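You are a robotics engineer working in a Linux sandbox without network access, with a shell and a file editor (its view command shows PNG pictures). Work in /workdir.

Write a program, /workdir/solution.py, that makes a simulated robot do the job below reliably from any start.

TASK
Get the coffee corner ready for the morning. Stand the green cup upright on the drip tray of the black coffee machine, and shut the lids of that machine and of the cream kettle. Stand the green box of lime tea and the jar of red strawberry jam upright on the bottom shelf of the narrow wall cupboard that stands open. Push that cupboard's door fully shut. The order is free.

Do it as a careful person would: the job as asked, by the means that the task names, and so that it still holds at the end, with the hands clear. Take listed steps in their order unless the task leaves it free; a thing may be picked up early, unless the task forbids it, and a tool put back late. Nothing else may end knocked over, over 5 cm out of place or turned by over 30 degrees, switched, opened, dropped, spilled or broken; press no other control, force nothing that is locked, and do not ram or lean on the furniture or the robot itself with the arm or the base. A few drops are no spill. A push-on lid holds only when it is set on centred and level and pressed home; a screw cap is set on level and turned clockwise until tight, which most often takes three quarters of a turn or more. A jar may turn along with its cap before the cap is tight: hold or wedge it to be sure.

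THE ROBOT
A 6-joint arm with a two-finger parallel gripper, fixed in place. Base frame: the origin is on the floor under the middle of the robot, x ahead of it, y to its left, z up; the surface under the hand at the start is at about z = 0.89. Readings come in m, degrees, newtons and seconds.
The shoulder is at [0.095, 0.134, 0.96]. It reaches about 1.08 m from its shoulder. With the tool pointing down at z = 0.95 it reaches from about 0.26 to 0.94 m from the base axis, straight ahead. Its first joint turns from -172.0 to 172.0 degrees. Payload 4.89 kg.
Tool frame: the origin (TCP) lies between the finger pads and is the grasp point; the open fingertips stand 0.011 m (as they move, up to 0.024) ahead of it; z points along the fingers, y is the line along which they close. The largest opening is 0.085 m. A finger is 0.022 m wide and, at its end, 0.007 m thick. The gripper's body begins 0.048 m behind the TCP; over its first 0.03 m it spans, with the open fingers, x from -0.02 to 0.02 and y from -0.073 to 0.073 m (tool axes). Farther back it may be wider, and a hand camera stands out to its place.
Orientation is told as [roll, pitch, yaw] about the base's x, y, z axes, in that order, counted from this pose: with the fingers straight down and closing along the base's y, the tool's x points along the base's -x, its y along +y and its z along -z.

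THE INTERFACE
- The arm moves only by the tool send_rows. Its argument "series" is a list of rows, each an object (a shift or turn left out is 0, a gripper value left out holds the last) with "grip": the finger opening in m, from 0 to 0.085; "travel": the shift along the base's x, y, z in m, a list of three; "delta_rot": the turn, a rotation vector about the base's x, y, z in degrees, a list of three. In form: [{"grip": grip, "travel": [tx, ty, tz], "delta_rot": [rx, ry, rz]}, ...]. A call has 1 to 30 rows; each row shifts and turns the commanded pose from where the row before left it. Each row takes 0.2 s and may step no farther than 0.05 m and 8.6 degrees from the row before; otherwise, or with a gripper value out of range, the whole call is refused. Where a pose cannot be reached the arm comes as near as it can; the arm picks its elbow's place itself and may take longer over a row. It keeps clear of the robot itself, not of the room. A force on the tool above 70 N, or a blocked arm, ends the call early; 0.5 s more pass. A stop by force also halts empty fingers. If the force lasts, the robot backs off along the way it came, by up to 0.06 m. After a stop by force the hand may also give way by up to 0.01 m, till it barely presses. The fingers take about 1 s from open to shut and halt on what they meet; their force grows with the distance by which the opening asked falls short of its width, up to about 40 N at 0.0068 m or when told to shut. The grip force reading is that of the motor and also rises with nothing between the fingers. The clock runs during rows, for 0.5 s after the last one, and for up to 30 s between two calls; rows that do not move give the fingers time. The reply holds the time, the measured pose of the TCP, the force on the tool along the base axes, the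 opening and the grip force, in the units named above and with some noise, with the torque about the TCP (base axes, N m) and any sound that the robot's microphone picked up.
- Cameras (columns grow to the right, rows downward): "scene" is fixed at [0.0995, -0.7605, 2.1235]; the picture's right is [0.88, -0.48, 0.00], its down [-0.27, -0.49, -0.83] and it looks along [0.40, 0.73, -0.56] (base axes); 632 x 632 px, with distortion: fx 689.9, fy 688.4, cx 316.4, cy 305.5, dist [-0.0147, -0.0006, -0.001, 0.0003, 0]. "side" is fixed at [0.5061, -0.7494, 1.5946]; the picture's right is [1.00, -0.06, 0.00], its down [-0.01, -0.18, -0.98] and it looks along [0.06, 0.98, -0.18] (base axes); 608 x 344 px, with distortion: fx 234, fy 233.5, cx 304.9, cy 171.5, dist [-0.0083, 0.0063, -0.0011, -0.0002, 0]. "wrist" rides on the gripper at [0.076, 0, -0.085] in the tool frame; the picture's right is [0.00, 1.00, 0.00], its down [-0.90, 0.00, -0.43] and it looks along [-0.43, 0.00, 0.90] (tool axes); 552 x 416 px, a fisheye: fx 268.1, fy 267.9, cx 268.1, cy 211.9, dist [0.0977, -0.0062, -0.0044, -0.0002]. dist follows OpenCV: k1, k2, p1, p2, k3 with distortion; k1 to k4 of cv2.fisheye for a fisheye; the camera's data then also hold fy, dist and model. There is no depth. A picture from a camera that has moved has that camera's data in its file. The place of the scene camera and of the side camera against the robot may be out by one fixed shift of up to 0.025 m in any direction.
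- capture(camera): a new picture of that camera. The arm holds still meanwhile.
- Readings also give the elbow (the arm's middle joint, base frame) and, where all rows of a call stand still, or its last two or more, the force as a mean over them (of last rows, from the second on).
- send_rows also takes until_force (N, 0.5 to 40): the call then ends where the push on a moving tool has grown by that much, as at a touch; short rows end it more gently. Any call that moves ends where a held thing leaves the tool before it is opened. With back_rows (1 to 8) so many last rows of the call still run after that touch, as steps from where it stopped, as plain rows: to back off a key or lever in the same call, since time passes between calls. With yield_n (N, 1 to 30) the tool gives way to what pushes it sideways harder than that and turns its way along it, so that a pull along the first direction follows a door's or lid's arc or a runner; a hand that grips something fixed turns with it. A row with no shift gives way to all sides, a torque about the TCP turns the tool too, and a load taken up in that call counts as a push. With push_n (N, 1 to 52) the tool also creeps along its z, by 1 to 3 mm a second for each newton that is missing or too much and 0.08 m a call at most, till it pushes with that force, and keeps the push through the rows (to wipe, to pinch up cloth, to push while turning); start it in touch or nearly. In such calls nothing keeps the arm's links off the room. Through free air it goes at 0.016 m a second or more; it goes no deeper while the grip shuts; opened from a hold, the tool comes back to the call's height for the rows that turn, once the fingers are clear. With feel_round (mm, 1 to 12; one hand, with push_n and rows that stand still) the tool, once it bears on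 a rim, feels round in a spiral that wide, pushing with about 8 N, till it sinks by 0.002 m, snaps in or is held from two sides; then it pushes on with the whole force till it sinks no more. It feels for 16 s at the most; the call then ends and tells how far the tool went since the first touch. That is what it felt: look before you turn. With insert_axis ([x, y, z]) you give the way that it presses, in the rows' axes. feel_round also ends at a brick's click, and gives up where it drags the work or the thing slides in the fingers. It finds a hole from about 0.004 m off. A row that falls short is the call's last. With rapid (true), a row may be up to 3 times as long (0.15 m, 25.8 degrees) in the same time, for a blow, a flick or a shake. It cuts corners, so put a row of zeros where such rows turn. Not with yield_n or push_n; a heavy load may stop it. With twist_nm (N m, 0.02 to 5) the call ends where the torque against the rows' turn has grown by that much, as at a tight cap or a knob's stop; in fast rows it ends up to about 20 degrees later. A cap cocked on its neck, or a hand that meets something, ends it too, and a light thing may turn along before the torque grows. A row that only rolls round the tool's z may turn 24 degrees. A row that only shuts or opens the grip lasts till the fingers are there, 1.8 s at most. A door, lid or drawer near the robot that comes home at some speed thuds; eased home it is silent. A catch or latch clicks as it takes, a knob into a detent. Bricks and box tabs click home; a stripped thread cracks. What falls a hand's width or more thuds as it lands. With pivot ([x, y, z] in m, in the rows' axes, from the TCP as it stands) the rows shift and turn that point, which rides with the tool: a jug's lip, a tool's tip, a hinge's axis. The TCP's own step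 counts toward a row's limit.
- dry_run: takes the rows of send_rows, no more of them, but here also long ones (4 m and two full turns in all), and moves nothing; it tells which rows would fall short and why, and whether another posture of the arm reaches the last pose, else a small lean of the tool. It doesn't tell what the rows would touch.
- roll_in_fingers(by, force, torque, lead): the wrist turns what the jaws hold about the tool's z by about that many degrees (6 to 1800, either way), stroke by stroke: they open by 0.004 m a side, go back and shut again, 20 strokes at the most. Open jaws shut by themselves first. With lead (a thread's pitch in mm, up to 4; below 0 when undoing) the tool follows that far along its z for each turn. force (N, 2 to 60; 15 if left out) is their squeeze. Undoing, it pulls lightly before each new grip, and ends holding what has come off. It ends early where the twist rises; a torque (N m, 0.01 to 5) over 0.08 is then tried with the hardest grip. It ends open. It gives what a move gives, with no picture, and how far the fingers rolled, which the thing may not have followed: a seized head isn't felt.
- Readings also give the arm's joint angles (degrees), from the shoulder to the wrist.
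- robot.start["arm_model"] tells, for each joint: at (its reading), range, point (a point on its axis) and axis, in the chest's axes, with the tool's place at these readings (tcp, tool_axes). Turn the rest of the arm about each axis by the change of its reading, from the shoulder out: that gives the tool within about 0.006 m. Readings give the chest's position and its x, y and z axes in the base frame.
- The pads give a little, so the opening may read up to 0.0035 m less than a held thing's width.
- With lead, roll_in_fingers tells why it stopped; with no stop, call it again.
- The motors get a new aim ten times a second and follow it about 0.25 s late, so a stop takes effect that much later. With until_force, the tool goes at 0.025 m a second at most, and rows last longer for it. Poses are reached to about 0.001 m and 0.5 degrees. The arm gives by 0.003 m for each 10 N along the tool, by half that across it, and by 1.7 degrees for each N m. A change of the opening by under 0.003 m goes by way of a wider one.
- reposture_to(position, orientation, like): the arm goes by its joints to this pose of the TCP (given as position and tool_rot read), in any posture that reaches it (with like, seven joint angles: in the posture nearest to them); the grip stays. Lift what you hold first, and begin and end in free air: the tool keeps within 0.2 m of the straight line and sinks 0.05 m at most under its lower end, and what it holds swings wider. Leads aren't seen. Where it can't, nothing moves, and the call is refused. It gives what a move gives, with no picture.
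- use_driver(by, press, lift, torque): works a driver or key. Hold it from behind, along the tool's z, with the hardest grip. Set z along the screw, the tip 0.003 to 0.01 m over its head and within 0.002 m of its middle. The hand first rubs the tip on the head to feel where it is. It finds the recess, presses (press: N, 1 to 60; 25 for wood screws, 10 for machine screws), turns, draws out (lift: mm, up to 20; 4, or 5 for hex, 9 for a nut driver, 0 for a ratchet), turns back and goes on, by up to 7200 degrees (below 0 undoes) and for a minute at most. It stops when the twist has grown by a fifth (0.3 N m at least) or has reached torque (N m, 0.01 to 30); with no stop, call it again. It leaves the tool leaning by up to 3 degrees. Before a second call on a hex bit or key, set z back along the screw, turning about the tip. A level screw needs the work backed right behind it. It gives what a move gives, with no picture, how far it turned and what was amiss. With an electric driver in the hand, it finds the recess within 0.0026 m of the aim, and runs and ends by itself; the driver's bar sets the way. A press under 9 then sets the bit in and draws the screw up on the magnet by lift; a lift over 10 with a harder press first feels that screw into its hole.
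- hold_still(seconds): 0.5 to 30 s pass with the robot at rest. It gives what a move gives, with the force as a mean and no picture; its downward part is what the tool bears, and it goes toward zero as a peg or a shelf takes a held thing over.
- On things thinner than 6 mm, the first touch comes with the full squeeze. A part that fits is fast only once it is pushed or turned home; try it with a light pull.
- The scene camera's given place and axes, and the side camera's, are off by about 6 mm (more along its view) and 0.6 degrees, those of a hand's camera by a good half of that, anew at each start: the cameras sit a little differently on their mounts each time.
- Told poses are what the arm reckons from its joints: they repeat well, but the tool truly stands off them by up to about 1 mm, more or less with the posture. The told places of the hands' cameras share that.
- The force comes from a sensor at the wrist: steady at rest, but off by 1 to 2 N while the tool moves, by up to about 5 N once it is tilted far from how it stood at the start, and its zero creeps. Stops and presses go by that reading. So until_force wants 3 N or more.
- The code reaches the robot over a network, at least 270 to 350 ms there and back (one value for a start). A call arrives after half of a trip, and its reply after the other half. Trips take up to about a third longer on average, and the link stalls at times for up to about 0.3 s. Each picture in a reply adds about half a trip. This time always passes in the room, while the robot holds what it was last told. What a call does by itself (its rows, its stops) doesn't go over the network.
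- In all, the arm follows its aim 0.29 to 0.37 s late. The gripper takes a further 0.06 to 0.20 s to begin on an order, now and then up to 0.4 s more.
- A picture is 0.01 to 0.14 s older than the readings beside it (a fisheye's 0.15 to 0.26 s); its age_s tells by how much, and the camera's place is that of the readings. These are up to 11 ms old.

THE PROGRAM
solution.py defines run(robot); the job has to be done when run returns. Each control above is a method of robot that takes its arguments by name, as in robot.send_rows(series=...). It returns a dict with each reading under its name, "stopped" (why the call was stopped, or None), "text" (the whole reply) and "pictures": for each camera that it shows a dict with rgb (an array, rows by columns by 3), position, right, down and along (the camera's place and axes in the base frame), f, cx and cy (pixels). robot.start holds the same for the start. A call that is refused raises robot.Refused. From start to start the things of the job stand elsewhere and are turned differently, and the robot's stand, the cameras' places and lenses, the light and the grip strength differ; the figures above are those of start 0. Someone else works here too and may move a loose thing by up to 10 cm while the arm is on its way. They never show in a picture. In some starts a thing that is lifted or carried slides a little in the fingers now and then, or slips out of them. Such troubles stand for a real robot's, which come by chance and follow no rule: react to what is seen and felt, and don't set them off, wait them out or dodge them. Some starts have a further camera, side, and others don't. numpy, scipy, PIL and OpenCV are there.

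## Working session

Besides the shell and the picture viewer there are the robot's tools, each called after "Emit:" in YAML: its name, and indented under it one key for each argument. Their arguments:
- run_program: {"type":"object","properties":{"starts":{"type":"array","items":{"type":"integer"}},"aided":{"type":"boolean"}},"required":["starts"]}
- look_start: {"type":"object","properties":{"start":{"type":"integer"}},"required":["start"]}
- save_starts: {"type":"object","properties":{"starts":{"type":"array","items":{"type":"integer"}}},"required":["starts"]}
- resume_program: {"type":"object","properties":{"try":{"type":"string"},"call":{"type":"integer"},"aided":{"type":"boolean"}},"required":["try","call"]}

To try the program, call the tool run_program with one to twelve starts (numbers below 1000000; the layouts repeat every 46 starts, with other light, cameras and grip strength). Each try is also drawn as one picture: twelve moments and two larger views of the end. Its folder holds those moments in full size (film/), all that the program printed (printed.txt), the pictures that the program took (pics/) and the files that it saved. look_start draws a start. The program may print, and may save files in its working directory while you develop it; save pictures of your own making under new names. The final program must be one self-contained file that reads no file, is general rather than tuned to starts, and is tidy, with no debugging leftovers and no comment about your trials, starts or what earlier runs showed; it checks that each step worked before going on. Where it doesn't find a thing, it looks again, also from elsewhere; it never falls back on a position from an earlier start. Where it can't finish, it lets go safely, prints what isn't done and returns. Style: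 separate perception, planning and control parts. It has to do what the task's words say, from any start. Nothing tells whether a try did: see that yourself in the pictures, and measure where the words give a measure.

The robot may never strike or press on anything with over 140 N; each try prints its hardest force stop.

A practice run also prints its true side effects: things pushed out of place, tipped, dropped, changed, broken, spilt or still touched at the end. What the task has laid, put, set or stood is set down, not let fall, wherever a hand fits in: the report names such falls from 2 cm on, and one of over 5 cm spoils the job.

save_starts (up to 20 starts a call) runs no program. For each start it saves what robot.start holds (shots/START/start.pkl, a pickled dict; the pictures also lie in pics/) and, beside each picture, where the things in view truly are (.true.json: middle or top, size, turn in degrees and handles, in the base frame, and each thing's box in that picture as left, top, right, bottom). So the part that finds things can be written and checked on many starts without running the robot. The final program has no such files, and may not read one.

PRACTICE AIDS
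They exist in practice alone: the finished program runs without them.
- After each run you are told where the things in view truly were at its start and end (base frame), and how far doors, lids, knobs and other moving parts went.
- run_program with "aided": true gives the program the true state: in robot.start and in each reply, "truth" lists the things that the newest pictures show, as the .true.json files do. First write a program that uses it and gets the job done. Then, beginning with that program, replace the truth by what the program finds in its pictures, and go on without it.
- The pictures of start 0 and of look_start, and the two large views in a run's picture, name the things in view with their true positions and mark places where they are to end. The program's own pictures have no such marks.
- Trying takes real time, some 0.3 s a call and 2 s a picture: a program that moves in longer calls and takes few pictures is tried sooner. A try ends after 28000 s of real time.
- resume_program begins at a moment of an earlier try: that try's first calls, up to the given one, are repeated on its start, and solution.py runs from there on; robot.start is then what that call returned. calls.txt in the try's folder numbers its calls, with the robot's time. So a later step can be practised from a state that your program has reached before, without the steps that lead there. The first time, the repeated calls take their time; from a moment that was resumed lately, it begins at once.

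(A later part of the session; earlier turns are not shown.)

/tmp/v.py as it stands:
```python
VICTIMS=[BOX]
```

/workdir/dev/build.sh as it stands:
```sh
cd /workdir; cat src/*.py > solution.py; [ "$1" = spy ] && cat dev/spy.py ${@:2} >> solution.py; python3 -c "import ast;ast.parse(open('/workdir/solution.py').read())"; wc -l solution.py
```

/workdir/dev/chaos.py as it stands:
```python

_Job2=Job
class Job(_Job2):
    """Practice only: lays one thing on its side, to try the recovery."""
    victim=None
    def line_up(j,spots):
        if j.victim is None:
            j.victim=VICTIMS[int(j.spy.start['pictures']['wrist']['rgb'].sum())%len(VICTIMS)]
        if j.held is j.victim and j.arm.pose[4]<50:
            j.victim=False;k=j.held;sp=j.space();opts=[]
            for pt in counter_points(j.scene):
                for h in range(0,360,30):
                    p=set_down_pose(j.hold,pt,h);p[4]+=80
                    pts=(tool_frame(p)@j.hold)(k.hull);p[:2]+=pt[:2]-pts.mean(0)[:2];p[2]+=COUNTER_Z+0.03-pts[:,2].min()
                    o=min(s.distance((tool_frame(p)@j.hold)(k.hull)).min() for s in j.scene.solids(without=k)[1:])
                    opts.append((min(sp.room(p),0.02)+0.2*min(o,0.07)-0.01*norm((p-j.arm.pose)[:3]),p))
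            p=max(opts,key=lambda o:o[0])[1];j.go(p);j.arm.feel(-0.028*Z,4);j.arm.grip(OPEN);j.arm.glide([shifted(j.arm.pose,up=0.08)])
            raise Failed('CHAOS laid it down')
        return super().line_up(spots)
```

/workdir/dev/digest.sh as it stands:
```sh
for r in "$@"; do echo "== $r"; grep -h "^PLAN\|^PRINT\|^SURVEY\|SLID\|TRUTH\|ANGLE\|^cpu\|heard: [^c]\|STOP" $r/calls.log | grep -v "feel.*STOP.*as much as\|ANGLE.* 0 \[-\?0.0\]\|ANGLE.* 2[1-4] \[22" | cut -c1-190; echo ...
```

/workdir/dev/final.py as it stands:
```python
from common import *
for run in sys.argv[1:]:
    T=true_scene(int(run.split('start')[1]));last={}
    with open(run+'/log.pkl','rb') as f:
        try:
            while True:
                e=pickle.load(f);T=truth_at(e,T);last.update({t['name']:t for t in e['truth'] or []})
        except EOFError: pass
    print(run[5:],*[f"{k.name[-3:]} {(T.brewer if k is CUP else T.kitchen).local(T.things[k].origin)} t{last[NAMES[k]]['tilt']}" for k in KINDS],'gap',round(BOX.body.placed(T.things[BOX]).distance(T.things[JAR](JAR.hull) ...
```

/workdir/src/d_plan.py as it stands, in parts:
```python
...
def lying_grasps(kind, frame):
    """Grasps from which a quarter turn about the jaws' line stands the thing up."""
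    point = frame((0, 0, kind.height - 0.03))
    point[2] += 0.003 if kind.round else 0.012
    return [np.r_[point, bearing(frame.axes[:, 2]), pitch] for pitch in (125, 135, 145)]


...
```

Emit:
run_program:
  starts: [190,203]
  aided: true

```text
start 190: the program ran to its end; ended at 566 s after 196 calls; force stops 0; side effects: none; picture: runs/028_start190/film.png
truly, at the start (base frame, m): coffee brewer lid middle [0.731, 0.361, 1.251], turned to 75.0 degrees (shut 0.0, open 80.0); kettle lid middle [0.826, 0.195, 1.161], turned to 75.0 degrees (shut 0.0, open 82.0); jam jar middle [0.495, 0.233, 0.937], turned 123.0 degrees; lime tea box middle [0.549, 0.07, 0.95], turned -59.0 degrees; coffee cup middle [0.443, 0.351, 0.929], turned -35.0 degrees; coffee brewer cup tray top [0.63, 0.28, 0.912], turned -51.0 degrees; narrow wall cupboard door middle [0.679, -0.083, 1.828], turned to 90.0 degrees (shut 0.0, open 95.0); coffee brewer cup button middle [0.636, 0.251, 1.13], slid to -0.0 (shut 0.0, open 0.002); coffee brewer power button middle [0.603, 0.292, 1.13], slid to -0.0 (shut 0.0, open 0.002); coffee brewer middle [0.701, 0.338, 1.031], turned -51.0 degrees
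truly, at the end (base frame, m): coffee brewer lid middle [0.675, 0.317, 1.192], turned to -0.0 degrees (shut 0.0, open 80.0); kettle lid middle [0.861, 0.22, 1.105], turned to -0.0 degrees (shut 0.0, open 82.0); narrow wall cupboard bottom shelf top [0.812, 0.317, 1.497], turned -45.0 degrees; coffee cup middle [0.647, 0.275, 0.951], turned -16.0 degrees; coffee brewer cup tray top [0.63, 0.28, 0.912], turned -51.0 degrees; narrow wall cupboard door middle [0.692, 0.197, 1.828], turned to -0.0 degrees (shut 0.0, open 95.0); coffee brewer power button middle [0.603, 0.292, 1.13], slid to -0.0 (shut 0.0, open 0.002); coffee brewer cup button middle [0.636, 0.251, 1.13], slid to -0.0 (shut 0.0, open 0.002)
truly, parts that move: coffee brewer lid turns from 0 (shut) to 80 (open) degrees: 75 at the start, -0 to 75 on the way, -0 at the end; kettle lid turns from 0 (shut) to 82 (open) degrees: 75 at the start, -0 to 75 on the way, -0 at the end; narrow wall cupboard door turns from 0 (shut) to 95 (open) degrees: 90 at the start, 0 to 90 on the way, -0 at the end; coffee brewer cup button slides from 0 (shut) to 2 (open) mm: -0 at the start, -0 to -0 on the way, -0 at the end; coffee brewer power button slides from 0 (shut) to 2 (open) mm: -0 at the start, -0 to -0 on the way, -0 at the end; dishwasher start button slides from 0 (shut) to 2 (open) mm: -0 at the start, -0 to -0 on the way, -0 at the end; kettle switch turns from 0 (shut) to 14 (open) degrees: 0 at the start, 0 to 0 on the way, 0 at the end; dishwasher program dial turns from 0 (shut) to 240 (open) degrees: 0 at the start, 0 to 0 on the way, 0 at the end
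Could not set down the tea box: CHAOS laid it down.
The coffee corner is ready.

start 203: the program ran to its end; ended at 666 s after 215 calls; force stops 0; side effects: none; picture: runs/028_start203/film.png
truly, at the start (base frame, m): coffee brewer lid middle [0.66, 0.362, 1.251], turned to 75.0 degrees (shut 0.0, open 80.0); kettle lid middle [0.755, 0.195, 1.161], turned to 75.0 degrees (shut 0.0, open 82.0); jam jar middle [0.485, 0.161, 0.937], turned 163.0 degrees; narrow wall cupboard bottom shelf top [0.742, 0.318, 1.497], turned -45.0 degrees; lime tea box middle [0.505, -0.031, 0.95], turned -125.0 degrees; coffee cup middle [0.35, 0.239, 0.929], turned -49.0 degrees; coffee brewer cup tray top [0.559, 0.28, 0.912], turned -51.0 degrees; narrow wall cupboard door middle [0.609, -0.083, 1.828], turned to 90.0 degrees (shut 0.0, open 95.0); coffee brewer cup button middle [0.565, 0.251, 1.13], slid to -0.0 (shut 0.0, open 0.002); coffee brewer power button middle [0.533, 0.292, 1.13], slid to -0.0 (shut 0.0, open 0.002); coffee brewer middle [0.631, 0.338, 1.031], turned -51.0 degrees; kettle middle [0.767, 0.204, 1.004], turned -145.0 degrees; kettle switch middle [0.692, 0.27, 0.928], turned to 0.0 degrees (shut 0.0, open 14.0)
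truly, at the end (base frame, m): coffee brewer lid middle [0.605, 0.317, 1.192], turned to -0.0 degrees (shut 0.0, open 80.0); kettle lid middle [0.79, 0.22, 1.105], turned to -0.0 degrees (shut 0.0, open 82.0); narrow wall cupboard bottom shelf top [0.742, 0.318, 1.497], turned -45.0 degrees; coffee cup middle [0.556, 0.297, 0.951], turned 99.0 degrees; coffee brewer cup tray top [0.559, 0.28, 0.912], turned -51.0 degrees; narrow wall cupboard door middle [0.621, 0.198, 1.828], turned to -0.0 degrees (shut 0.0, open 95.0)
truly, parts that move: coffee brewer lid turns from 0 (shut) to 80 (open) degrees: 75 at the start, -0 to 75 on the way, -0 at the end; kettle lid turns from 0 (shut) to 82 (open) degrees: 75 at the start, -0 to 75 on the way, -0 at the end; narrow wall cupboard door turns from 0 (shut) to 95 (open) degrees: 90 at the start, 0 to 90 on the way, -0 at the end; coffee brewer cup button slides from 0 (shut) to 2 (open) mm: -0 at the start, -0 to -0 on the way, -0 at the end; coffee brewer power button slides from 0 (shut) to 2 (open) mm: -0 at the start, -0 to -0 on the way, -0 at the end; kettle switch turns from 0 (shut) to 14 (open) degrees: 0 at the start, 0 to 0 on the way, 0 at the end; oven mode dial turns from 0 (shut) to 270 (open) degrees: 0 at the start, 0 to 0 on the way, 0 at the end; dishwasher start button slides from 0 (shut) to 2 (open) mm: -0 at the start, -0 to -0 on the way, -0 at the end
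Could not pick up the tea box: it slid in the fingers.
Could not set down the tea box: CHAOS laid it down.
The coffee corner is ready.
```

```bash
cd /workdir; bash dev/digest.sh runs/028_*; python3 dev/final.py runs/028_*; grep -l leant runs/028_*/calls.log
```

```text
== runs/028_start190
SURVEY [0.8253 0.0516 0.    ] -44.99 brewer [-0.3002  0.0233  0.    ] -6.5 kettle [-0.095  0.144  0.   ] -10.1 [76, 74, 91] mount 0.76 [[0.826, 0.051, 1.481]]
PLAN tea box h166 p27 [-0.145  0.095  1.497] room 22 cpu 34
     TRUTH lime tea box moved [-0.002  0.005 -0.012] in hand [ 0.005 -0.     0.042] was [0.013 0.001 0.033] tilt 90 foot 0.89
PRINT Could not set down the tea box: CHAOS laid it down.
PLAN jam jar h105 p30 [-0.145  0.09   1.497] room 24 cpu 48
PLAN cup h55 p35 [-0.3    0.023  0.912] room 16 cpu 63
PLAN tea box h164 p125 [-0.12 -0.19  0.89] room 20 cpu 70
     TRUTH lime tea box moved [ 0.003 -0.005  0.   ] in hand [ 0.023 -0.     0.033] was [ 0.019 -0.     0.028] tilt 90 foot 0.89
   HOLD tea box SLID [0.005 0.    0.007] 1.3  e1/0d
PLAN tea box h59 p30 [-0.285  0.095  1.497] room 19 cpu 83
PRINT The coffee corner is ready.
cpu 98
bigerr 0 lost 0
== runs/028_start203
SURVEY [ 0.7556  0.0497 -0.    ] -45.03 brewer [-0.3007  0.0241  0.    ] -6.3 kettle [-0.0952  0.1446  0.    ] -10.1 [76, 74, 90] mount 0.76 [[0.755, 0.051, 1.481]]
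PLAN tea box h100 p18 [-0.145  0.095  1.497] room 41 cpu 34
     TRUTH lime tea box moved [-0.003 -0.002  0.009] in hand [0.036 0.    0.03 ] was [0.015 0.    0.029] tilt 12 foot 0.892
   HOLD tea box SLID [ 0.023 -0.    -0.008] 10.8  e1/0d
     TRUTH lime tea box moved [-0.007 -0.011 -0.007] in hand [0.046 0.    0.02 ] was [0.036 0.001 0.03 ] tilt 0 foot 0.89
PRINT Could not pick up the tea box: it slid in the fingers.
PLAN tea box h102 p18 [-0.145  0.095  1.497] room 41 cpu 52
     TRUTH lime tea box moved [-0.001 -0.002  0.019] in hand [ 0.026 -0.     0.029] was [0.015 0.    0.028] tilt 8 foot 0.905
     TRUTH lime tea box moved [-0.001 -0.004 -0.011] in hand [0.02 0.   0.04] was [ 0.026 -0.001  0.03 ] tilt 90 foot 0.89
PRINT Could not set down the tea box: CHAOS laid it down.
PLAN jam jar h105 p30 [-0.145  0.09   1.497] room 19 cpu 74
     TRUTH jam jar moved [ 0.065 -0.023  0.291] in hand [0.018 0.001 0.02 ] was [0.012 0.    0.016] tilt 2 foot 1.507
   HOLD jam jar SLID [ 0.004 -0.     0.007] 2.5  e1
PLAN cup h-45 p35 [-0.301  0.024  0.912] room 18 cpu 87
PLAN tea box h-69 p125 [-0.12 -0.14  0.89] room 17 cpu 104
     TRUTH lime tea box moved [0.003 0.005 0.   ] in hand [ 0.024 -0.001  0.031] was [ 0.019 -0.001  0.028] tilt 90 foot 0.89
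   HOLD tea box SLID [0.007 0.    0.01 ] 1.3  e1/-0d
PLAN tea box h30 p30 [-0.285  0.095  1.497] room 18 cpu 116
     TRUTH lime tea box moved [ 0.102  0.102 -0.013] in hand [0.018 0.    0.037] was [0.012 0.    0.034] tilt 3 foot 1.501
PRINT The coffee corner is ready.
cpu 132
bigerr 0 lost 1
028_start190 box [-0.285  0.095  1.497] t0 jar [-0.144  0.092  1.497] t0 cup [-0.001 -0.001  0.912] t0 gap 0.076 [-0.0, -0.0, -0.0]
028_start203 box [-0.285  0.094  1.497] t0 jar [-0.144  0.09   1.497] t0 cup [ 0.002 -0.001  0.912] t0 gap 0.077 [-0.0, -0.0, -0.0]
```

```bash
cd /workdir; sed -i 's/point = frame((0, 0, kind.height - 0.03))/point = frame((0, 0, kind.height - (0.03 if kind.round else 0.024)))/' src/d_plan.py; grep -n "point = frame((0, 0" src/d_plan.py; echo "VICTIMS=[JAR,CUP]" > /tmp/v.py; bash dev/build.sh spy dev/chaos.py /tmp/v.py
```

```text
187:    point = frame((0, 0, kind.height - (0.03 if kind.round else 0.024)))
1795 solution.py
```

Emit:
run_program:
  starts: [193,209,212,217]
  aided: true

```text
start 193: the program ran to its end; ended at 507 s after 165 calls; force stops 0; side effects: none; picture: runs/029_start193/film.png
truly, at the start (base frame, m): coffee brewer lid middle [0.731, 0.361, 1.251], turned to 75.0 degrees (shut 0.0, open 80.0); kettle lid middle [0.826, 0.195, 1.161], turned to 75.0 degrees (shut 0.0, open 82.0); jam jar middle [0.389, 0.187, 0.937], turned 156.0 degrees; narrow wall cupboard bottom shelf top [0.812, 0.317, 1.497], turned -45.0 degrees; lime tea box middle [0.641, -0.1, 0.95], turned -90.0 degrees; coffee cup middle [0.441, 0.367, 0.929], turned 1.0 degrees; coffee brewer cup tray top [0.63, 0.28, 0.912], turned -51.0 degrees; narrow wall cupboard door middle [0.679, -0.083, 1.828], turned to 90.0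 degrees (shut 0.0, open 95.0); coffee brewer cup button middle [0.636, 0.251, 1.13], slid to -0.0 (shut 0.0, open 0.002); coffee brewer power button middle [0.603, 0.292, 1.13], slid to -0.0 (shut 0.0, open 0.002); coffee brewer middle [0.701, 0.338, 1.031], turned -51.0 degrees
truly, at the end (base frame, m): coffee brewer lid middle [0.675, 0.317, 1.192], turned to -0.0 degrees (shut 0.0, open 80.0); kettle lid middle [0.861, 0.22, 1.105], turned to -0.0 degrees (shut 0.0, open 82.0); narrow wall cupboard bottom shelf top [0.812, 0.317, 1.497], turned -45.0 degrees; coffee cup middle [0.623, 0.296, 0.951], turned 103.0 degrees; coffee brewer cup tray top [0.63, 0.28, 0.912], turned -51.0 degrees; narrow wall cupboard door middle [0.692, 0.197, 1.828], turned to -0.0 degrees (shut 0.0, open 95.0); coffee brewer power button middle [0.603, 0.292, 1.13], slid to -0.0 (shut 0.0, open 0.002); coffee brewer cup button middle [0.636, 0.251, 1.13], slid to -0.0 (shut 0.0, open 0.002)
truly, parts that move: coffee brewer lid turns from 0 (shut) to 80 (open) degrees: 75 at the start, -0 to 75 on the way, -0 at the end; kettle lid turns from 0 (shut) to 82 (open) degrees: 75 at the start, -0 to 75 on the way, -0 at the end; narrow wall cupboard door turns from 0 (shut) to 95 (open) degrees: 90 at the start, 0 to 90 on the way, -0 at the end; coffee brewer cup button slides from 0 (shut) to 2 (open) mm: -0 at the start, -0 to -0 on the way, -0 at the end; coffee brewer power button slides from 0 (shut) to 2 (open) mm: -0 at the start, -0 to -0 on the way, -0 at the end; dishwasher start button slides from 0 (shut) to 2 (open) mm: -0 at the start, -0 to -0 on the way, -0 at the end; kettle switch turns from 0 (shut) to 14 (open) degrees: 0 at the start, 0 to 0 on the way, 0 at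 the end; oven mode dial turns from 0 (shut) to 270 (open) degrees: 0 at the start, 0 to 0 on the way, 0 at the end
Could not pick up the cup: things are not where they were.
Could not set down the cup: CHAOS laid it down.
The coffee corner is ready.

start 209: the program ran to its end; ended at 530 s after 181 calls; force stops 0; side effects: none; picture: runs/029_start209/film.png
truly, at the start (base frame, m): coffee brewer lid middle [0.766, 0.326, 1.251], turned to 75.0 degrees (shut 0.0, open 80.0); kettle lid middle [0.861, 0.16, 1.161], turned to 75.0 degrees (shut 0.0, open 82.0); jam jar middle [0.558, 0.128, 0.937], turned -9.0 degrees; narrow wall cupboard bottom shelf top [0.848, 0.282, 1.497], turned -45.0 degrees; lime tea box middle [0.658, -0.106, 0.95], turned -160.0 degrees; coffee cup middle [0.325, 0.2, 0.929], turned -38.0 degrees; coffee brewer cup tray top [0.665, 0.245, 0.912], turned -51.0 degrees; narrow wall cupboard door middle [0.715, -0.118, 1.828], turned to 90.0 degrees (shut 0.0, open 95.0); coffee brewer power button middle [0.639, 0.256, 1.13], slid to -0.0 (shut 0.0, open 0.002); coffee brewer middle [0.737, 0.303, 1.031], turned -51.0 degrees
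truly, at the end (base frame, m): coffee brewer lid middle [0.71, 0.281, 1.192], turned to -0.0 degrees (shut 0.0, open 80.0); kettle lid middle [0.896, 0.185, 1.105], turned to -0.0 degrees (shut 0.0, open 82.0); jam jar middle [0.732, 0.271, 1.544], turned -3.0 degrees; narrow wall cupboard bottom shelf top [0.848, 0.282, 1.497], turned -45.0 degrees; lime tea box middle [0.825, 0.186, 1.557], turned -149.0 degrees; coffee cup middle [0.662, 0.262, 0.951], turned 97.0 degrees; coffee brewer cup tray top [0.665, 0.245, 0.912], turned -51.0 degrees; narrow wall cupboard door middle [0.727, 0.162, 1.828], turned to -0.0 degrees (shut 0.0, open 95.0); coffee brewer power button middle [0.639, 0.256, 1.13], slid to -0.0 (shut 0.0, open 0.002); coffee brewer cup button middle [0.671, 0.216, 1.13], slid to -0.0 (shut 0.0, open 0.002)
truly, parts that move: coffee brewer lid turns from 0 (shut) to 80 (open) degrees: 75 at the start, -0 to 75 on the way, -0 at the end; kettle lid turns from 0 (shut) to 82 (open) degrees: 75 at the start, -0 to 75 on the way, -0 at the end; narrow wall cupboard door turns from 0 (shut) to 95 (open) degrees: 90 at the start, 0 to 90 on the way, -0 at the end; coffee brewer power button slides from 0 (shut) to 2 (open) mm: -0 at the start, -0 to -0 on the way, -0 at the end; dishwasher start button slides from 0 (shut) to 2 (open) mm: -0 at the start, -0 to -0 on the way, -0 at the end; coffee brewer cup button slides from 0 (shut) to 2 (open) mm: -0 at the start, -0 to -0 on the way, -0 at the end; kettle switch turns from 0 (shut) to 14 (open) degrees: 0 at the start, 0 to 0 on the way, 0 at the end; oven mode dial turns from 0 (shut) to 270 (open) degrees: 0 at the start, 0 to 0 on the way, 0 at the end
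Could not set down the cup: CHAOS laid it down.
The coffee corner is ready.

start 212: the program ran to its end; ended at 623 s after 211 calls; force stops 0; side effects: jam jar x79 tipped; jam jar x79 was dropped, not set down; jam jar was let fall 10 cm into its place; picture: runs/029_start212/film.png
truly, at the start (base frame, m): coffee brewer lid middle [0.731, 0.361, 1.251], turned to 75.0 degrees (shut 0.0, open 80.0); kettle lid middle [0.826, 0.195, 1.161], turned to 75.0 degrees (shut 0.0, open 82.0); jam jar middle [0.463, 0.067, 0.937], turned 155.0 degrees; narrow wall cupboard bottom shelf top [0.812, 0.317, 1.497], turned -45.0 degrees; lime tea box middle [0.58, -0.011, 0.95], turned -142.0 degrees; coffee cup middle [0.365, 0.306, 0.929], turned 118.0 degrees; coffee brewer cup tray top [0.63, 0.28, 0.912], turned -51.0 degrees; narrow wall cupboard door middle [0.679, -0.083, 1.828], turned to 90.0 degrees (shut 0.0, open 95.0); coffee brewer cup button middle [0.636, 0.251, 1.13], slid to -0.0 (shut 0.0, open 0.002); coffee brewer power button middle [0.603, 0.292, 1.13], slid to -0.0 (shut 0.0, open 0.002); coffee brewer middle [0.701, 0.338, 1.031], turned -51.0 degrees
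truly, at the end (base frame, m): coffee brewer lid middle [0.675, 0.317, 1.192], turned to -0.0 degrees (shut 0.0, open 80.0); kettle lid middle [0.861, 0.22, 1.105], turned to -0.0 degrees (shut 0.0, open 82.0); jam jar middle [0.484, 0.293, 0.924], turned 160.0 degrees; narrow wall cupboard bottom shelf top [0.812, 0.317, 1.497], turned -45.0 degrees; lime tea box middle [0.789, 0.221, 1.557], turned -142.0 degrees; coffee cup middle [0.625, 0.297, 0.951], turned 108.0 degrees; coffee brewer cup tray top [0.63, 0.28, 0.912], turned -51.0 degrees; narrow wall cupboard door middle [0.692, 0.197, 1.828], turned to -0.0 degrees (shut 0.0, open 95.0); coffee brewer power button middle [0.603, 0.292, 1.13], slid to -0.0 (shut 0.0, open 0.002); coffee brewer cup button middle [0.636, 0.251, 1.13], slid to -0.0 (shut 0.0, open 0.002)
truly, parts that move: coffee brewer lid turns from 0 (shut) to 80 (open) degrees: 75 at the start, -0 to 75 on the way, -0 at the end; kettle lid turns from 0 (shut) to 82 (open) degrees: 75 at the start, -0 to 75 on the way, -0 at the end; narrow wall cupboard door turns from 0 (shut) to 95 (open) degrees: 90 at the start, 0 to 90 on the way, -0 at the end; coffee brewer cup button slides from 0 (shut) to 2 (open) mm: -0 at the start, -0 to -0 on the way, -0 at the end; coffee brewer power button slides from 0 (shut) to 2 (open) mm: -0 at the start, -0 to -0 on the way, -0 at the end; dishwasher start button slides from 0 (shut) to 2 (open) mm: -0 at the start, -0 to -0 on the way, -0 at the end; kettle switch turns from 0 (shut) to 14 (open) degrees: 0 at the start, 0 to 0 on the way, 0 at the end; oven mode dial turns from 0 (shut) to 270 (open) degrees: 0 at the start, 0 to 0 on the way, 0 at the end
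Could not set down the jam jar: CHAOS laid it down.
Could not set down the jam jar: stopped in row 12: the held thing left the tool; the commanded pose is now the measured one.
Not done: the jam jar is not in its place.

start 217: the program ran to its end; ended at 523 s after 174 calls; force stops 0; side effects: none; picture: runs/029_start217/film.png
truly, at the start (base frame, m): coffee brewer lid middle [0.731, 0.361, 1.251], turned to 75.0 degrees (shut 0.0, open 80.0); kettle lid middle [0.826, 0.195, 1.161], turned to 75.0 degrees (shut 0.0, open 82.0); jam jar middle [0.735, 0.055, 0.937], turned -35.0 degrees; lime tea box middle [0.511, 0.154, 0.95], turned 90.0 degrees; coffee cup middle [0.433, 0.233, 0.929], turned 59.0 degrees; coffee brewer cup tray top [0.63, 0.28, 0.912], turned -51.0 degrees; narrow wall cupboard door middle [0.679, -0.083, 1.828], turned to 90.0 degrees (shut 0.0, open 95.0); coffee brewer cup button middle [0.636, 0.251, 1.13], slid to -0.0 (shut 0.0, open 0.002); coffee brewer power button middle [0.603, 0.292, 1.13], slid to -0.0 (shut 0.0, open 0.002); coffee brewer middle [0.701, 0.338, 1.031], turned -51.0 degrees
truly, at the end (base frame, m): coffee brewer lid middle [0.675, 0.317, 1.192], turned to -0.0 degrees (shut 0.0, open 80.0); kettle lid middle [0.861, 0.22, 1.105], turned to -0.0 degrees (shut 0.0, open 82.0); narrow wall cupboard bottom shelf top [0.812, 0.317, 1.497], turned -45.0 degrees; coffee cup middle [0.627, 0.296, 0.951], turned 96.0 degrees; coffee brewer cup tray top [0.63, 0.28, 0.912], turned -51.0 degrees; narrow wall cupboard door middle [0.692, 0.197, 1.828], turned to -0.0 degrees (shut 0.0, open 95.0); coffee brewer power button middle [0.603, 0.292, 1.13], slid to -0.0 (shut 0.0, open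 0.002); coffee brewer cup button middle [0.636, 0.251, 1.13], slid to -0.0 (shut 0.0, open 0.002)
truly, parts that move: coffee brewer lid turns from 0 (shut) to 80 (open) degrees: 75 at the start, -0 to 75 on the way, -0 at the end; kettle lid turns from 0 (shut) to 82 (open) degrees: 75 at the start, -0 to 75 on the way, -0 at the end; narrow wall cupboard door turns from 0 (shut) to 95 (open) degrees: 90 at the start, 0 to 90 on the way, -0 at the end; coffee brewer cup button slides from 0 (shut) to 2 (open) mm: -0 at the start, -0 to -0 on the way, -0 at the end; coffee brewer power button slides from 0 (shut) to 2 (open) mm: -0 at the start, -0 to -0 on the way, -0 at the end; dishwasher start button slides from 0 (shut) to 2 (open) mm: -0 at the start, -0 to -0 on the way, -0 at the end; kettle switch turns from 0 (shut) to 14 (open) degrees: 0 at the start, 0 to 0 on the way, 0 at the end; dishwasher program dial turns from 0 (shut) to 240 (open) degrees: 0 at the start, 0 to 0 on the way, 0 at the end
Could not pick up the tea box: it slid in the fingers.
Could not set down the cup: CHAOS laid it down.
The coffee corner is ready.
```

```bash
cd /workdir; bash dev/digest.sh runs/029_*; python3 dev/final.py runs/029_*; grep -l leant runs/029_*/calls.log
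```

```text
== runs/029_start193
SURVEY [ 0.8262  0.0517 -0.    ] -44.81 brewer [-0.3008  0.0233  0.    ] -6.7 kettle [-0.0958  0.144   0.    ] -9.9 [76, 73, 90] mount 0.81 [[0.826, 0.051, 1.481]]
PLAN tea box h135 p18 [-0.145  0.095  1.497] room 24 cpu 41
PLAN jam jar h115 p25 [-0.27   0.09   1.497] room 22 cpu 59
PLAN cup h75 p35 [-0.301  0.023  0.912] room 16 cpu 70
     TRUTH coffee cup moved [0.056 0.022 0.   ] in hand [-0.034 -0.019  0.152] was [ 0.026 -0.009  0.145] tilt 0 foot 0.89
PRINT Could not pick up the cup: things are not where they were.
PLAN cup h85 p35 [-0.301  0.023  0.912] room 19 cpu 74
     TRUTH coffee cup moved [-0.033 -0.018 -0.013] in hand [ 0.032 -0.011  0.053] was [ 0.003 -0.012  0.025] tilt 26 foot 0.87
     TRUTH coffee cup moved [-0.019  0.019  0.   ] in hand [0.003 0.014 0.128] was [ 0.032 -0.011  0.053] tilt 0 foot 0.89
PRINT Could not set down the cup: CHAOS laid it down.
PLAN cup h-65 p35 [-0.301  0.023  0.912] room 16 cpu 86
PRINT The coffee corner is ready.
cpu 97
bigerr 5 lost 0
== runs/029_start209
SURVEY [0.8612 0.0168 0.    ] -44.86 brewer [-0.2997  0.023   0.    ] -6.3 kettle [-0.0955  0.1437  0.    ] -9.9 [76, 73, 91] mount 0.8 [[0.861, 0.016, 1.481]]
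PLAN tea box h65 p18 [-0.145  0.095  1.497] room 39 cpu 43
     TRUTH lime tea box moved [0.02  0.11  0.293] in hand [0.02 0.   0.03] was [ 0.015 -0.     0.028] tilt 2 foot 1.51
PLAN jam jar h85 p30 [-0.27   0.09   1.497] room 22 cpu 55
PLAN cup h-45 p35 [-0.3    0.023  0.912] room 16 cpu 66
     TRUTH coffee cup moved [-0.001 -0.002 -0.016] in hand [-0.003  0.015  0.036] was [0.006 0.015 0.022] tilt 88 foot 0.859
PRINT Could not set down the cup: CHAOS laid it down.
PLAN cup h-58 p145 [-0.52 -0.19  0.89] room 8 cpu 79
PLAN cup h-25 p35 [-0.3    0.023  0.912] room 12 cpu 87
PRINT The coffee corner is ready.
cpu 98
bigerr 0 lost 0
== runs/029_start212
SURVEY [0.8255 0.052  0.    ] -44.91 brewer [-0.2996  0.0232  0.    ] -6.3 kettle [-0.0946  0.1442  0.    ] -10.0 [76, 74, 91] mount 0.78 [[0.826, 0.051, 1.481]]
PLAN tea box h83 p18 [-0.145  0.095  1.497] room 23 cpu 42
     TRUTH lime tea box moved [0.047 0.07  0.287] in hand [ 0.026 -0.     0.03 ] was [ 0.015 -0.     0.028] tilt 2 foot 1.503
   HOLD tea box SLID [0.011 0.    0.003] 0.3  e2/0d
PLAN jam jar h95 p21 [-0.27   0.09   1.497] room 23 cpu 57
     TRUTH jam jar moved [-0.008  0.003 -0.008] in hand [ 0.012 -0.009  0.02 ] was [ 0.015 -0.     0.012] tilt 90 foot 0.877
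PRINT Could not set down the jam jar: CHAOS laid it down.
PLAN cup h125 p35 [-0.3    0.023  0.912] room 16 cpu 76
PLAN jam jar h-73 p125 [-0.32 -0.14  0.89] room 23 cpu 84
     TRUTH jam jar moved [ 0.007  0.034 -0.002] in hand [0.018 0.    0.018] was [ 0.013 -0.     0.014] tilt 6 foot 0.915
   HOLD jam jar SLID [0.005 0.    0.008] 5.3  e2
PLAN jam jar h35 p30 [-0.285  0.09   1.497] room 23 cpu 94
  #148 432.1 set_down>line_up>line_up>go 17r K=[-0.306 -0.115  1.183] h56 p30 F=[0.3, 0.5, -0.1] o=0.0 g=28.7 STOP stopped in row 12: the held thing left the tool 
     TRUTH jam jar moved [-0.022  0.114 -0.041] in hand [0.236 0.115 0.105] was [ 0.012 -0.     0.015] tilt 90 foot 0.876
     TRUTH coffee cup moved [0.019 0.013 0.   ] in hand [0.131 0.096 0.236] was [-0.026  0.133  0.113] tilt 0 foot 0.912
PRINT Could not set down the jam jar: stopped in row 12: the held thing left the tool; the commanded pose is now the measured one.
     TRUTH jam jar moved [ 0.005 -0.002 -0.002] in hand [0.235 0.111 0.11 ] was [0.236 0.115 0.105] tilt 90 foot 0.875
PLAN cup h95 p30 [-0.3    0.023  0.912] room 10 cpu 111
PRINT Not done: the jam jar is not in its place.
cpu 126
bigerr 0 lost 1
== runs/029_start217
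SURVEY [0.8262 0.0524 0.    ] -44.77 brewer [-0.2999  0.0242  0.    ] -6.5 kettle [-0.0946  0.1443  0.    ] -10.1 [76, 74, 90] mount 0.85 [[0.826, 0.051, 1.481]]
PLAN tea box h134 p21 [-0.145  0.095  1.497] room 23 cpu 36
     TRUTH lime tea box moved [ 0.    -0.004  0.01 ] in hand [0.034 0.001 0.031] was [0.015 0.001 0.029] tilt 13 foot 0.892
   HOLD tea box SLID [ 0.022  0.    -0.009] 12.4  e2/-0d
     TRUTH lime tea box moved [-0.001 -0.009 -0.008] in hand [0.045 0.002 0.026] was [0.034 0.001 0.031] tilt 0 foot 0.89
PRINT Could not pick up the tea box: it slid in the fingers.
PLAN tea box h133 p21 [-0.145  0.095  1.497] room 23 cpu 48
     TRUTH lime tea box moved [ 0.083 -0.005  0.294] in hand [0.019 0.    0.028] was [0.015 0.    0.028] tilt 3 foot 1.212
PLAN jam jar h45 p30 [-0.285  0.09   1.497] room 24 cpu 62
     TRUTH jam jar moved [ 0.089  0.115 -0.011] in hand [ 0.016 -0.     0.016] was [ 0.013 -0.     0.014] tilt 2 foot 1.504
PLAN cup h145 p35 [-0.3    0.024  0.912] room 18 cpu 72
     TRUTH coffee cup moved [ 0.     0.047 -0.014] in hand [0.035 0.011 0.054] was [ 0.004 -0.013  0.024] tilt 0 foot 0.89
PRINT Could not set down the cup: CHAOS laid it down.
PLAN cup h-165 p35 [-0.3    0.024  0.912] room 18 cpu 84
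PRINT The coffee corner is ready.
cpu 94
bigerr 6 lost 0
029_start193 box [-0.147  0.093  1.497] t0 jar [-0.27   0.091  1.497] t0 cup [ 0.001 -0.004  0.912] t0 gap 0.057 [-0.0, -0.0, -0.0]
029_start209 box [-0.146  0.095  1.497] t0 jar [-0.272  0.089  1.497] t0 cup [ 0.002 -0.002  0.912] t0 gap 0.056 [-0.0, -0.0, -0.0]
029_start212 box [-0.146  0.094  1.497] t0 jar [-0.413 -0.071  0.877] t90 cup [0.002 0.    0.912] t0 gap 0.574 [-0.0, -0.0, -0.0]
029_start217 box [-0.146  0.092  1.497] t0 jar [-0.287  0.092  1.497] t0 cup [ 0.002 -0.002  0.912] t0 gap 0.076 [-0.0, -0.0, -0.0]
```

```bash
cd /workdir; for r in 028_start203 029_start217 029_start212 029_start209 029_start193; do echo == $r; grep -E "grip_gently|TRUTH lime|HOLD tea|PLAN|pick_up [0-9]+r|line_up>go" runs/$r/calls.log | awk '/PLAN/{p=($2=="tea")} p' | cut -c1-150 | head -22; done; echo; grep "TRUTH lime" runs/01[012]*/calls.log | cut -c1-170
```

```text
== 028_start203
PLAN tea box h100 p18 [-0.145  0.095  1.497] room 41 cpu 34
  #48 163.9 pick_up>grip_gently>grip 2r K=[-0.115 -0.255  0.973] h101 p18 F=[-0.8, 1.9, -1.8] o=0.0592 g=8.2  
  #49 165.7 pick_up>grip_gently>grip 2r K=[-0.115 -0.255  0.973] h101 p18 F=[-0.6, 2.2, -1.8] o=0.0852 g=0.2  
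  #50 167.9 pick_up>grip_gently>grip 2r K=[-0.115 -0.255  0.974] h101 p18 F=[-0.7, 2.0, -1.8] o=0.0592 g=11.6  
  #51 170.8 pick_up 6r K=[-0.116 -0.255  1.002] h101 p18 F=[-0.3, 1.9, -3.4] o=0.0592 g=10.5  
     TRUTH lime tea box moved [-0.003 -0.002  0.009] in hand [0.036 0.    0.03 ] was [0.015 0.    0.029] tilt 12 foot 0.892
   HOLD tea box SLID [ 0.023 -0.    -0.008] 10.8  e1/0d
     TRUTH lime tea box moved [-0.007 -0.011 -0.007] in hand [0.046 0.    0.02 ] was [0.036 0.001 0.03 ] tilt 0 foot 0.89
  #55 179.8 pick_up 10r K=[-0.102 -0.325  1.023] h101 p18 F=[0.3, 2.1, -2.1] o=0.0852 g=0.1  
PLAN tea box h102 p18 [-0.145  0.095  1.497] room 41 cpu 52
  #68 226.1 pick_up>grip_gently>grip 2r K=[-0.112 -0.27   0.973] h103 p18 F=[0.0, 1.6, -2.4] o=0.0592 g=8.4  
  #69 227.9 pick_up>grip_gently>grip 2r K=[-0.112 -0.27   0.973] h103 p18 F=[0.2, 1.9, -2.7] o=0.0852 g=0.1  
  #70 230.6 pick_up>grip_gently>grip 2r K=[-0.112 -0.27   0.973] h103 p18 F=[0.2, 2.0, -2.5] o=0.0592 g=9.8  
  #71 232.4 pick_up>grip_gently>grip 2r K=[-0.112 -0.27   0.973] h102 p18 F=[0.2, 1.8, -2.2] o=0.0852 g=0.1  
  #72 235.1 pick_up>grip_gently>grip 2r K=[-0.112 -0.27   0.973] h103 p18 F=[0.1, 1.9, -2.3] o=0.0588 g=12.3  
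  #73 238.0 pick_up 6r K=[-0.113 -0.27   1.003] h102 p18 F=[-0.3, 2.2, -3.3] o=0.0588 g=12.7  
     TRUTH lime tea box moved [-0.001 -0.002  0.019] in hand [ 0.026 -0.     0.029] was [0.015 0.    0.028] tilt 8 foot 0.905
   HOLD tea box  [0. 0. 0.] 0.0  e11/-0d
  #75 246.5 set_down>line_up>go 21r K=[-0.071 -0.263  1.023] h19 p49 F=[-0.8, 1.8, -0.2] o=0.0588 g=12.9  
  #76 251.7 set_down>line_up>go 21r K=[-0.019 -0.253  1.047] h-86 p88 F=[-0.1, 0.1, -1.1] o=0.0588 g=12.9  
  #77 254.7 set_down>line_up>go 10r K=[-0.115 -0.208  0.995] h-75 p98 F=[-0.2, -0.1, -0.6] o=0.0588 g=12.4  
     TRUTH lime tea box moved [-0.001 -0.004 -0.011] in hand [0.02 0.   0.04] was [ 0.026 -0.001  0.03 ] tilt 90 foot 0.89
== 029_start217
PLAN tea box h134 p21 [-0.145  0.095  1.497] room 23 cpu 36
  #47 155.9 pick_up>grip_gently>grip 2r K=[-0.281 -0.165  0.974] h135 p21 F=[-0.6, 0.1, -1.2] o=0.0592 g=9.3  
  #48 157.7 pick_up>grip_gently>grip 2r K=[-0.281 -0.165  0.974] h135 p21 F=[-0.7, 0.4, -1.3] o=0.0852 g=0.0  
  #49 160.5 pick_up>grip_gently>grip 2r K=[-0.28  -0.165  0.974] h135 p21 F=[-0.3, 0.4, -1.1] o=0.0592 g=10.5  
  #50 163.4 pick_up 6r K=[-0.281 -0.164  1.003] h134 p21 F=[-0.3, 0.5, -2.1] o=0.0588 g=13.7  
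     TRUTH lime tea box moved [ 0.    -0.004  0.01 ] in hand [0.034 0.001 0.031] was [0.015 0.001 0.029] tilt 13 foot 0.892
   HOLD tea box SLID [ 0.022  0.    -0.009] 12.4  e2/-0d
     TRUTH lime tea box moved [-0.001 -0.009 -0.008] in hand [0.045 0.002 0.026] was [0.034 0.001 0.031] tilt 0 foot 0.89
  #54 172.4 pick_up 10r K=[-0.232 -0.215  1.028] h134 p21 F=[-0.4, 0.9, -1.6] o=0.0852 g=0.1  
PLAN tea box h133 p21 [-0.145  0.095  1.497] room 23 cpu 48
  #67 212.9 pick_up>grip_gently>grip 2r K=[-0.273 -0.174  0.974] h134 p21 F=[-0.8, 0.0, -1.1] o=0.0592 g=9.3  
  #68 214.7 pick_up>grip_gently>grip 2r K=[-0.273 -0.174  0.974] h134 p21 F=[-0.6, 0.2, -1.4] o=0.0852 g=0.0  
  #69 217.4 pick_up>grip_gently>grip 2r K=[-0.273 -0.174  0.974] h134 p21 F=[-0.7, 0.2, -1.3] o=0.0588 g=13.5  
  #70 219.6 pick_up 6r K=[-0.273 -0.174  1.004] h134 p21 F=[-0.5, 0.8, -2.1] o=0.0588 g=13.5  
   HOLD tea box  [0. 0. 0.] 0.0  e2/0d
  #72 225.1 set_down>line_up>line_up>go 17r K=[-0.219 -0.123  1.302] h108 p21 F=[0.1, 0.1, -1.8] o=0.0588 g=12.9  
     TRUTH lime tea box moved [ 0.083 -0.005  0.294] in hand [0.019 0.    0.028] was [0.015 0.    0.028] tilt 3 foot 1.212
  #73 229.5 set_down>line_up>line_up>go 17r K=[-0.166 -0.071  1.599] h83 p21 F=[0.9, -0.4, -1.6] o=0.0588 g=12.5  
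   HOLD tea box  [0. 0. 0.] 0.0  e7/0d
   HOLD tea box  [0. 0. 0.] 0.0  e7/0d
== 029_start212
PLAN tea box h83 p18 [-0.145  0.095  1.497] room 23 cpu 42
  #48 161.9 pick_up>grip_gently>grip 2r K=[-0.132 -0.238  0.974] h83 p18 F=[0.1, 0.9, -1.3] o=0.0593 g=6.5  
  #49 163.7 pick_up>grip_gently>grip 2r K=[-0.132 -0.238  0.974] h83 p18 F=[0.1, 1.1, -1.2] o=0.0848 g=0.1  
  #50 165.4 pick_up>grip_gently>grip 2r K=[-0.132 -0.239  0.974] h83 p18 F=[0.0, 0.7, -0.5] o=0.0593 g=10.7  
  #51 167.6 pick_up 6r K=[-0.132 -0.239  1.003] h83 p18 F=[0.6, 1.4, -2.0] o=0.0593 g=10.0  
   HOLD tea box  [0. 0. 0.] 0.0  e1/-0d
  #53 172.9 set_down>line_up>line_up>go 17r K=[-0.149 -0.154  1.3  ] h83 p18 F=[0.6, 1.1, -1.6] o=0.0593 g=10.1  
  #54 177.3 set_down>line_up>line_up>go 17r K=[-0.165 -0.07   1.598] h83 p18 F=[0.1, 1.0, -1.8] o=0.0593 g=10.3  
     TRUTH lime tea box moved [0.047 0.07  0.287] in hand [ 0.026 -0.     0.03 ] was [ 0.015 -0.     0.028] tilt 2 foot 1.503
   HOLD tea box SLID [0.011 0.    0.003] 0.3  e2/0d
  #56 180.4 set_down>line_up>line_up>go 6r K=[-0.166 -0.071  1.61 ] h83 p18 F=[0.7, 0.7, -2.0] o=0.0593 g=10.7  
   HOLD tea box  [0. 0. 0.] 0.0  e2/0d
   HOLD tea box  [0. 0. 0.] 0.0  e1/0d
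== 029_start209
PLAN tea box h65 p18 [-0.145  0.095  1.497] room 39 cpu 43
  #47 157.0 pick_up>grip_gently>grip 2r K=[-0.066 -0.25   0.974] h65 p18 F=[-0.5, 0.1, 0.6] o=0.0595 g=6.1  
  #48 158.9 pick_up>grip_gently>grip 2r K=[-0.067 -0.25   0.973] h64 p18 F=[-0.4, 0.0, 0.8] o=0.0852 g=0.1  
  #49 161.4 pick_up>grip_gently>grip 2r K=[-0.067 -0.249  0.973] h65 p18 F=[-0.5, -0.4, 0.7] o=0.0593 g=8.7  
  #50 163.2 pick_up>grip_gently>grip 2r K=[-0.067 -0.249  0.973] h65 p18 F=[-0.3, -0.1, 1.0] o=0.0852 g=0.1  
  #51 165.8 pick_up>grip_gently>grip 2r K=[-0.067 -0.249  0.973] h64 p18 F=[-0.5, -0.3, 1.0] o=0.0593 g=11.3  
  #52 167.9 pick_up 6r K=[-0.066 -0.251  1.003] h65 p18 F=[-0.1, 0.0, -0.3] o=0.0593 g=11.4  
   HOLD tea box  [0. 0. 0.] 0.0  e1/0d
  #54 173.3 set_down>line_up>line_up>go 18r K=[-0.125 -0.159  1.301] h71 p18 F=[-0.3, -0.3, -0.5] o=0.0593 g=11.8  
  #55 177.9 set_down>line_up>line_up>go 18r K=[-0.186 -0.067  1.6  ] h76 p18 F=[-0.1, -0.2, -0.2] o=0.0588 g=11.4  
     TRUTH lime tea box moved [0.02  0.11  0.293] in hand [0.02 0.   0.03] was [ 0.015 -0.     0.028] tilt 2 foot 1.51
   HOLD tea box  [0. 0. 0.] 0.0  e6/-0d
   HOLD tea box  [0. 0. 0.] 0.0  e6/-0d
== 029_start193
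PLAN tea box h135 p18 [-0.145  0.095  1.497] room 24 cpu 41
  #48 166.5 pick_up>grip_gently>grip 2r K=[-0.01  -0.251  0.973] h135 p18 F=[-3.9, -1.9, 2.1] o=0.0592 g=6.4  
  #49 168.3 pick_up>grip_gently>grip 2r K=[-0.01  -0.251  0.973] h135 p18 F=[-4.1, -1.9, 1.0] o=0.0848 g=0.0  
  #50 170.3 pick_up>grip_gently>grip 2r K=[-0.01  -0.251  0.973] h135 p18 F=[-4.2, -1.8, 1.2] o=0.0592 g=9.1  
  #51 172.3 pick_up>grip_gently>grip 2r K=[-0.01  -0.251  0.973] h135 p18 F=[-4.6, -1.9, 0.6] o=0.0852 g=0.0  
  #52 174.2 pick_up>grip_gently>grip 2r K=[-0.01  -0.251  0.973] h135 p18 F=[-4.3, -1.5, 1.4] o=0.0592 g=11.1  
  #53 176.4 pick_up 6r K=[-0.01  -0.251  1.003] h135 p18 F=[-3.4, -1.8, -0.1] o=0.0592 g=10.5  
   HOLD tea box  [0. 0. 0.] 0.0  e2/-1d
  #55 183.1 set_down>line_up>line_up>go 22r K=[-0.129 -0.13   1.382] h100 p18 F=[-1.9, -1.4, -1.5] o=0.0592 g=10.9  
  #56 186.9 set_down>line_up>line_up>go 14r K=[-0.165 -0.071  1.598] h83 p18 F=[-1.2, -1.4, -1.7] o=0.0592 g=10.8  
   HOLD tea box  [0. 0. 0.] 0.0  e2/-1d
   HOLD tea box  [0. 0. 0.] 0.0  e2/-1d

runs/010_start99/calls.log:     TRUTH lime tea box moved [ 0.005 -0.002  0.   ] in hand [ 0.01  -0.     0.032] was [0.012 0.    0.027] tilt 0 foot 0.89
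runs/010_start99/calls.log:     TRUTH lime tea box moved [0.031 0.075 0.293] in hand [ 0.015 -0.     0.035] was [ 0.01  -0.001  0.032] tilt 3 foot 1.21
runs/011_start159/calls.log:     TRUTH lime tea box moved [-0.058  0.107  0.288] in hand [ 0.02  -0.001  0.032] was [0.011 0.    0.029] tilt 4 foot 1.503
runs/011_start162/calls.log:     TRUTH lime tea box moved [-0.001  0.005  0.   ] in hand [ 0.011 -0.001  0.029] was [ 0.014 -0.001  0.024] tilt 0 foot 0.89
runs/011_start99/calls.log:     TRUTH lime tea box moved [ 0.004 -0.001  0.   ] in hand [0.011 0.    0.029] was [ 0.013 -0.     0.025] tilt 0 foot 0.89
runs/012_start140/calls.log:     TRUTH lime tea box moved [0.002 0.005 0.   ] in hand [ 0.011 -0.001  0.031] was [ 0.013 -0.     0.026] tilt 0 foot 0.89
runs/012_start149/calls.log:     TRUTH lime tea box moved [-0.002  0.004  0.   ] in hand [0.01  0.    0.031] was [ 0.013 -0.     0.027] tilt 0 foot 0.89
runs/012_start150/calls.log:     TRUTH lime tea box moved [-0.011  0.088  0.293] in hand [ 0.02  -0.     0.027] was [0.014 0.    0.026] tilt 5 foot 1.506
runs/012_start166/calls.log:     TRUTH lime tea box moved [ 0.114  0.09  -0.011] in hand [ 0.02  -0.001  0.028] was [ 0.016 -0.001  0.026] tilt 4 foot 1.5
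runs/012_start167/calls.log:     TRUTH lime tea box moved [-0.003  0.003  0.   ] in hand [ 0.012 -0.     0.028] was [ 0.014 -0.002  0.025] tilt 0 foot 0.89
```

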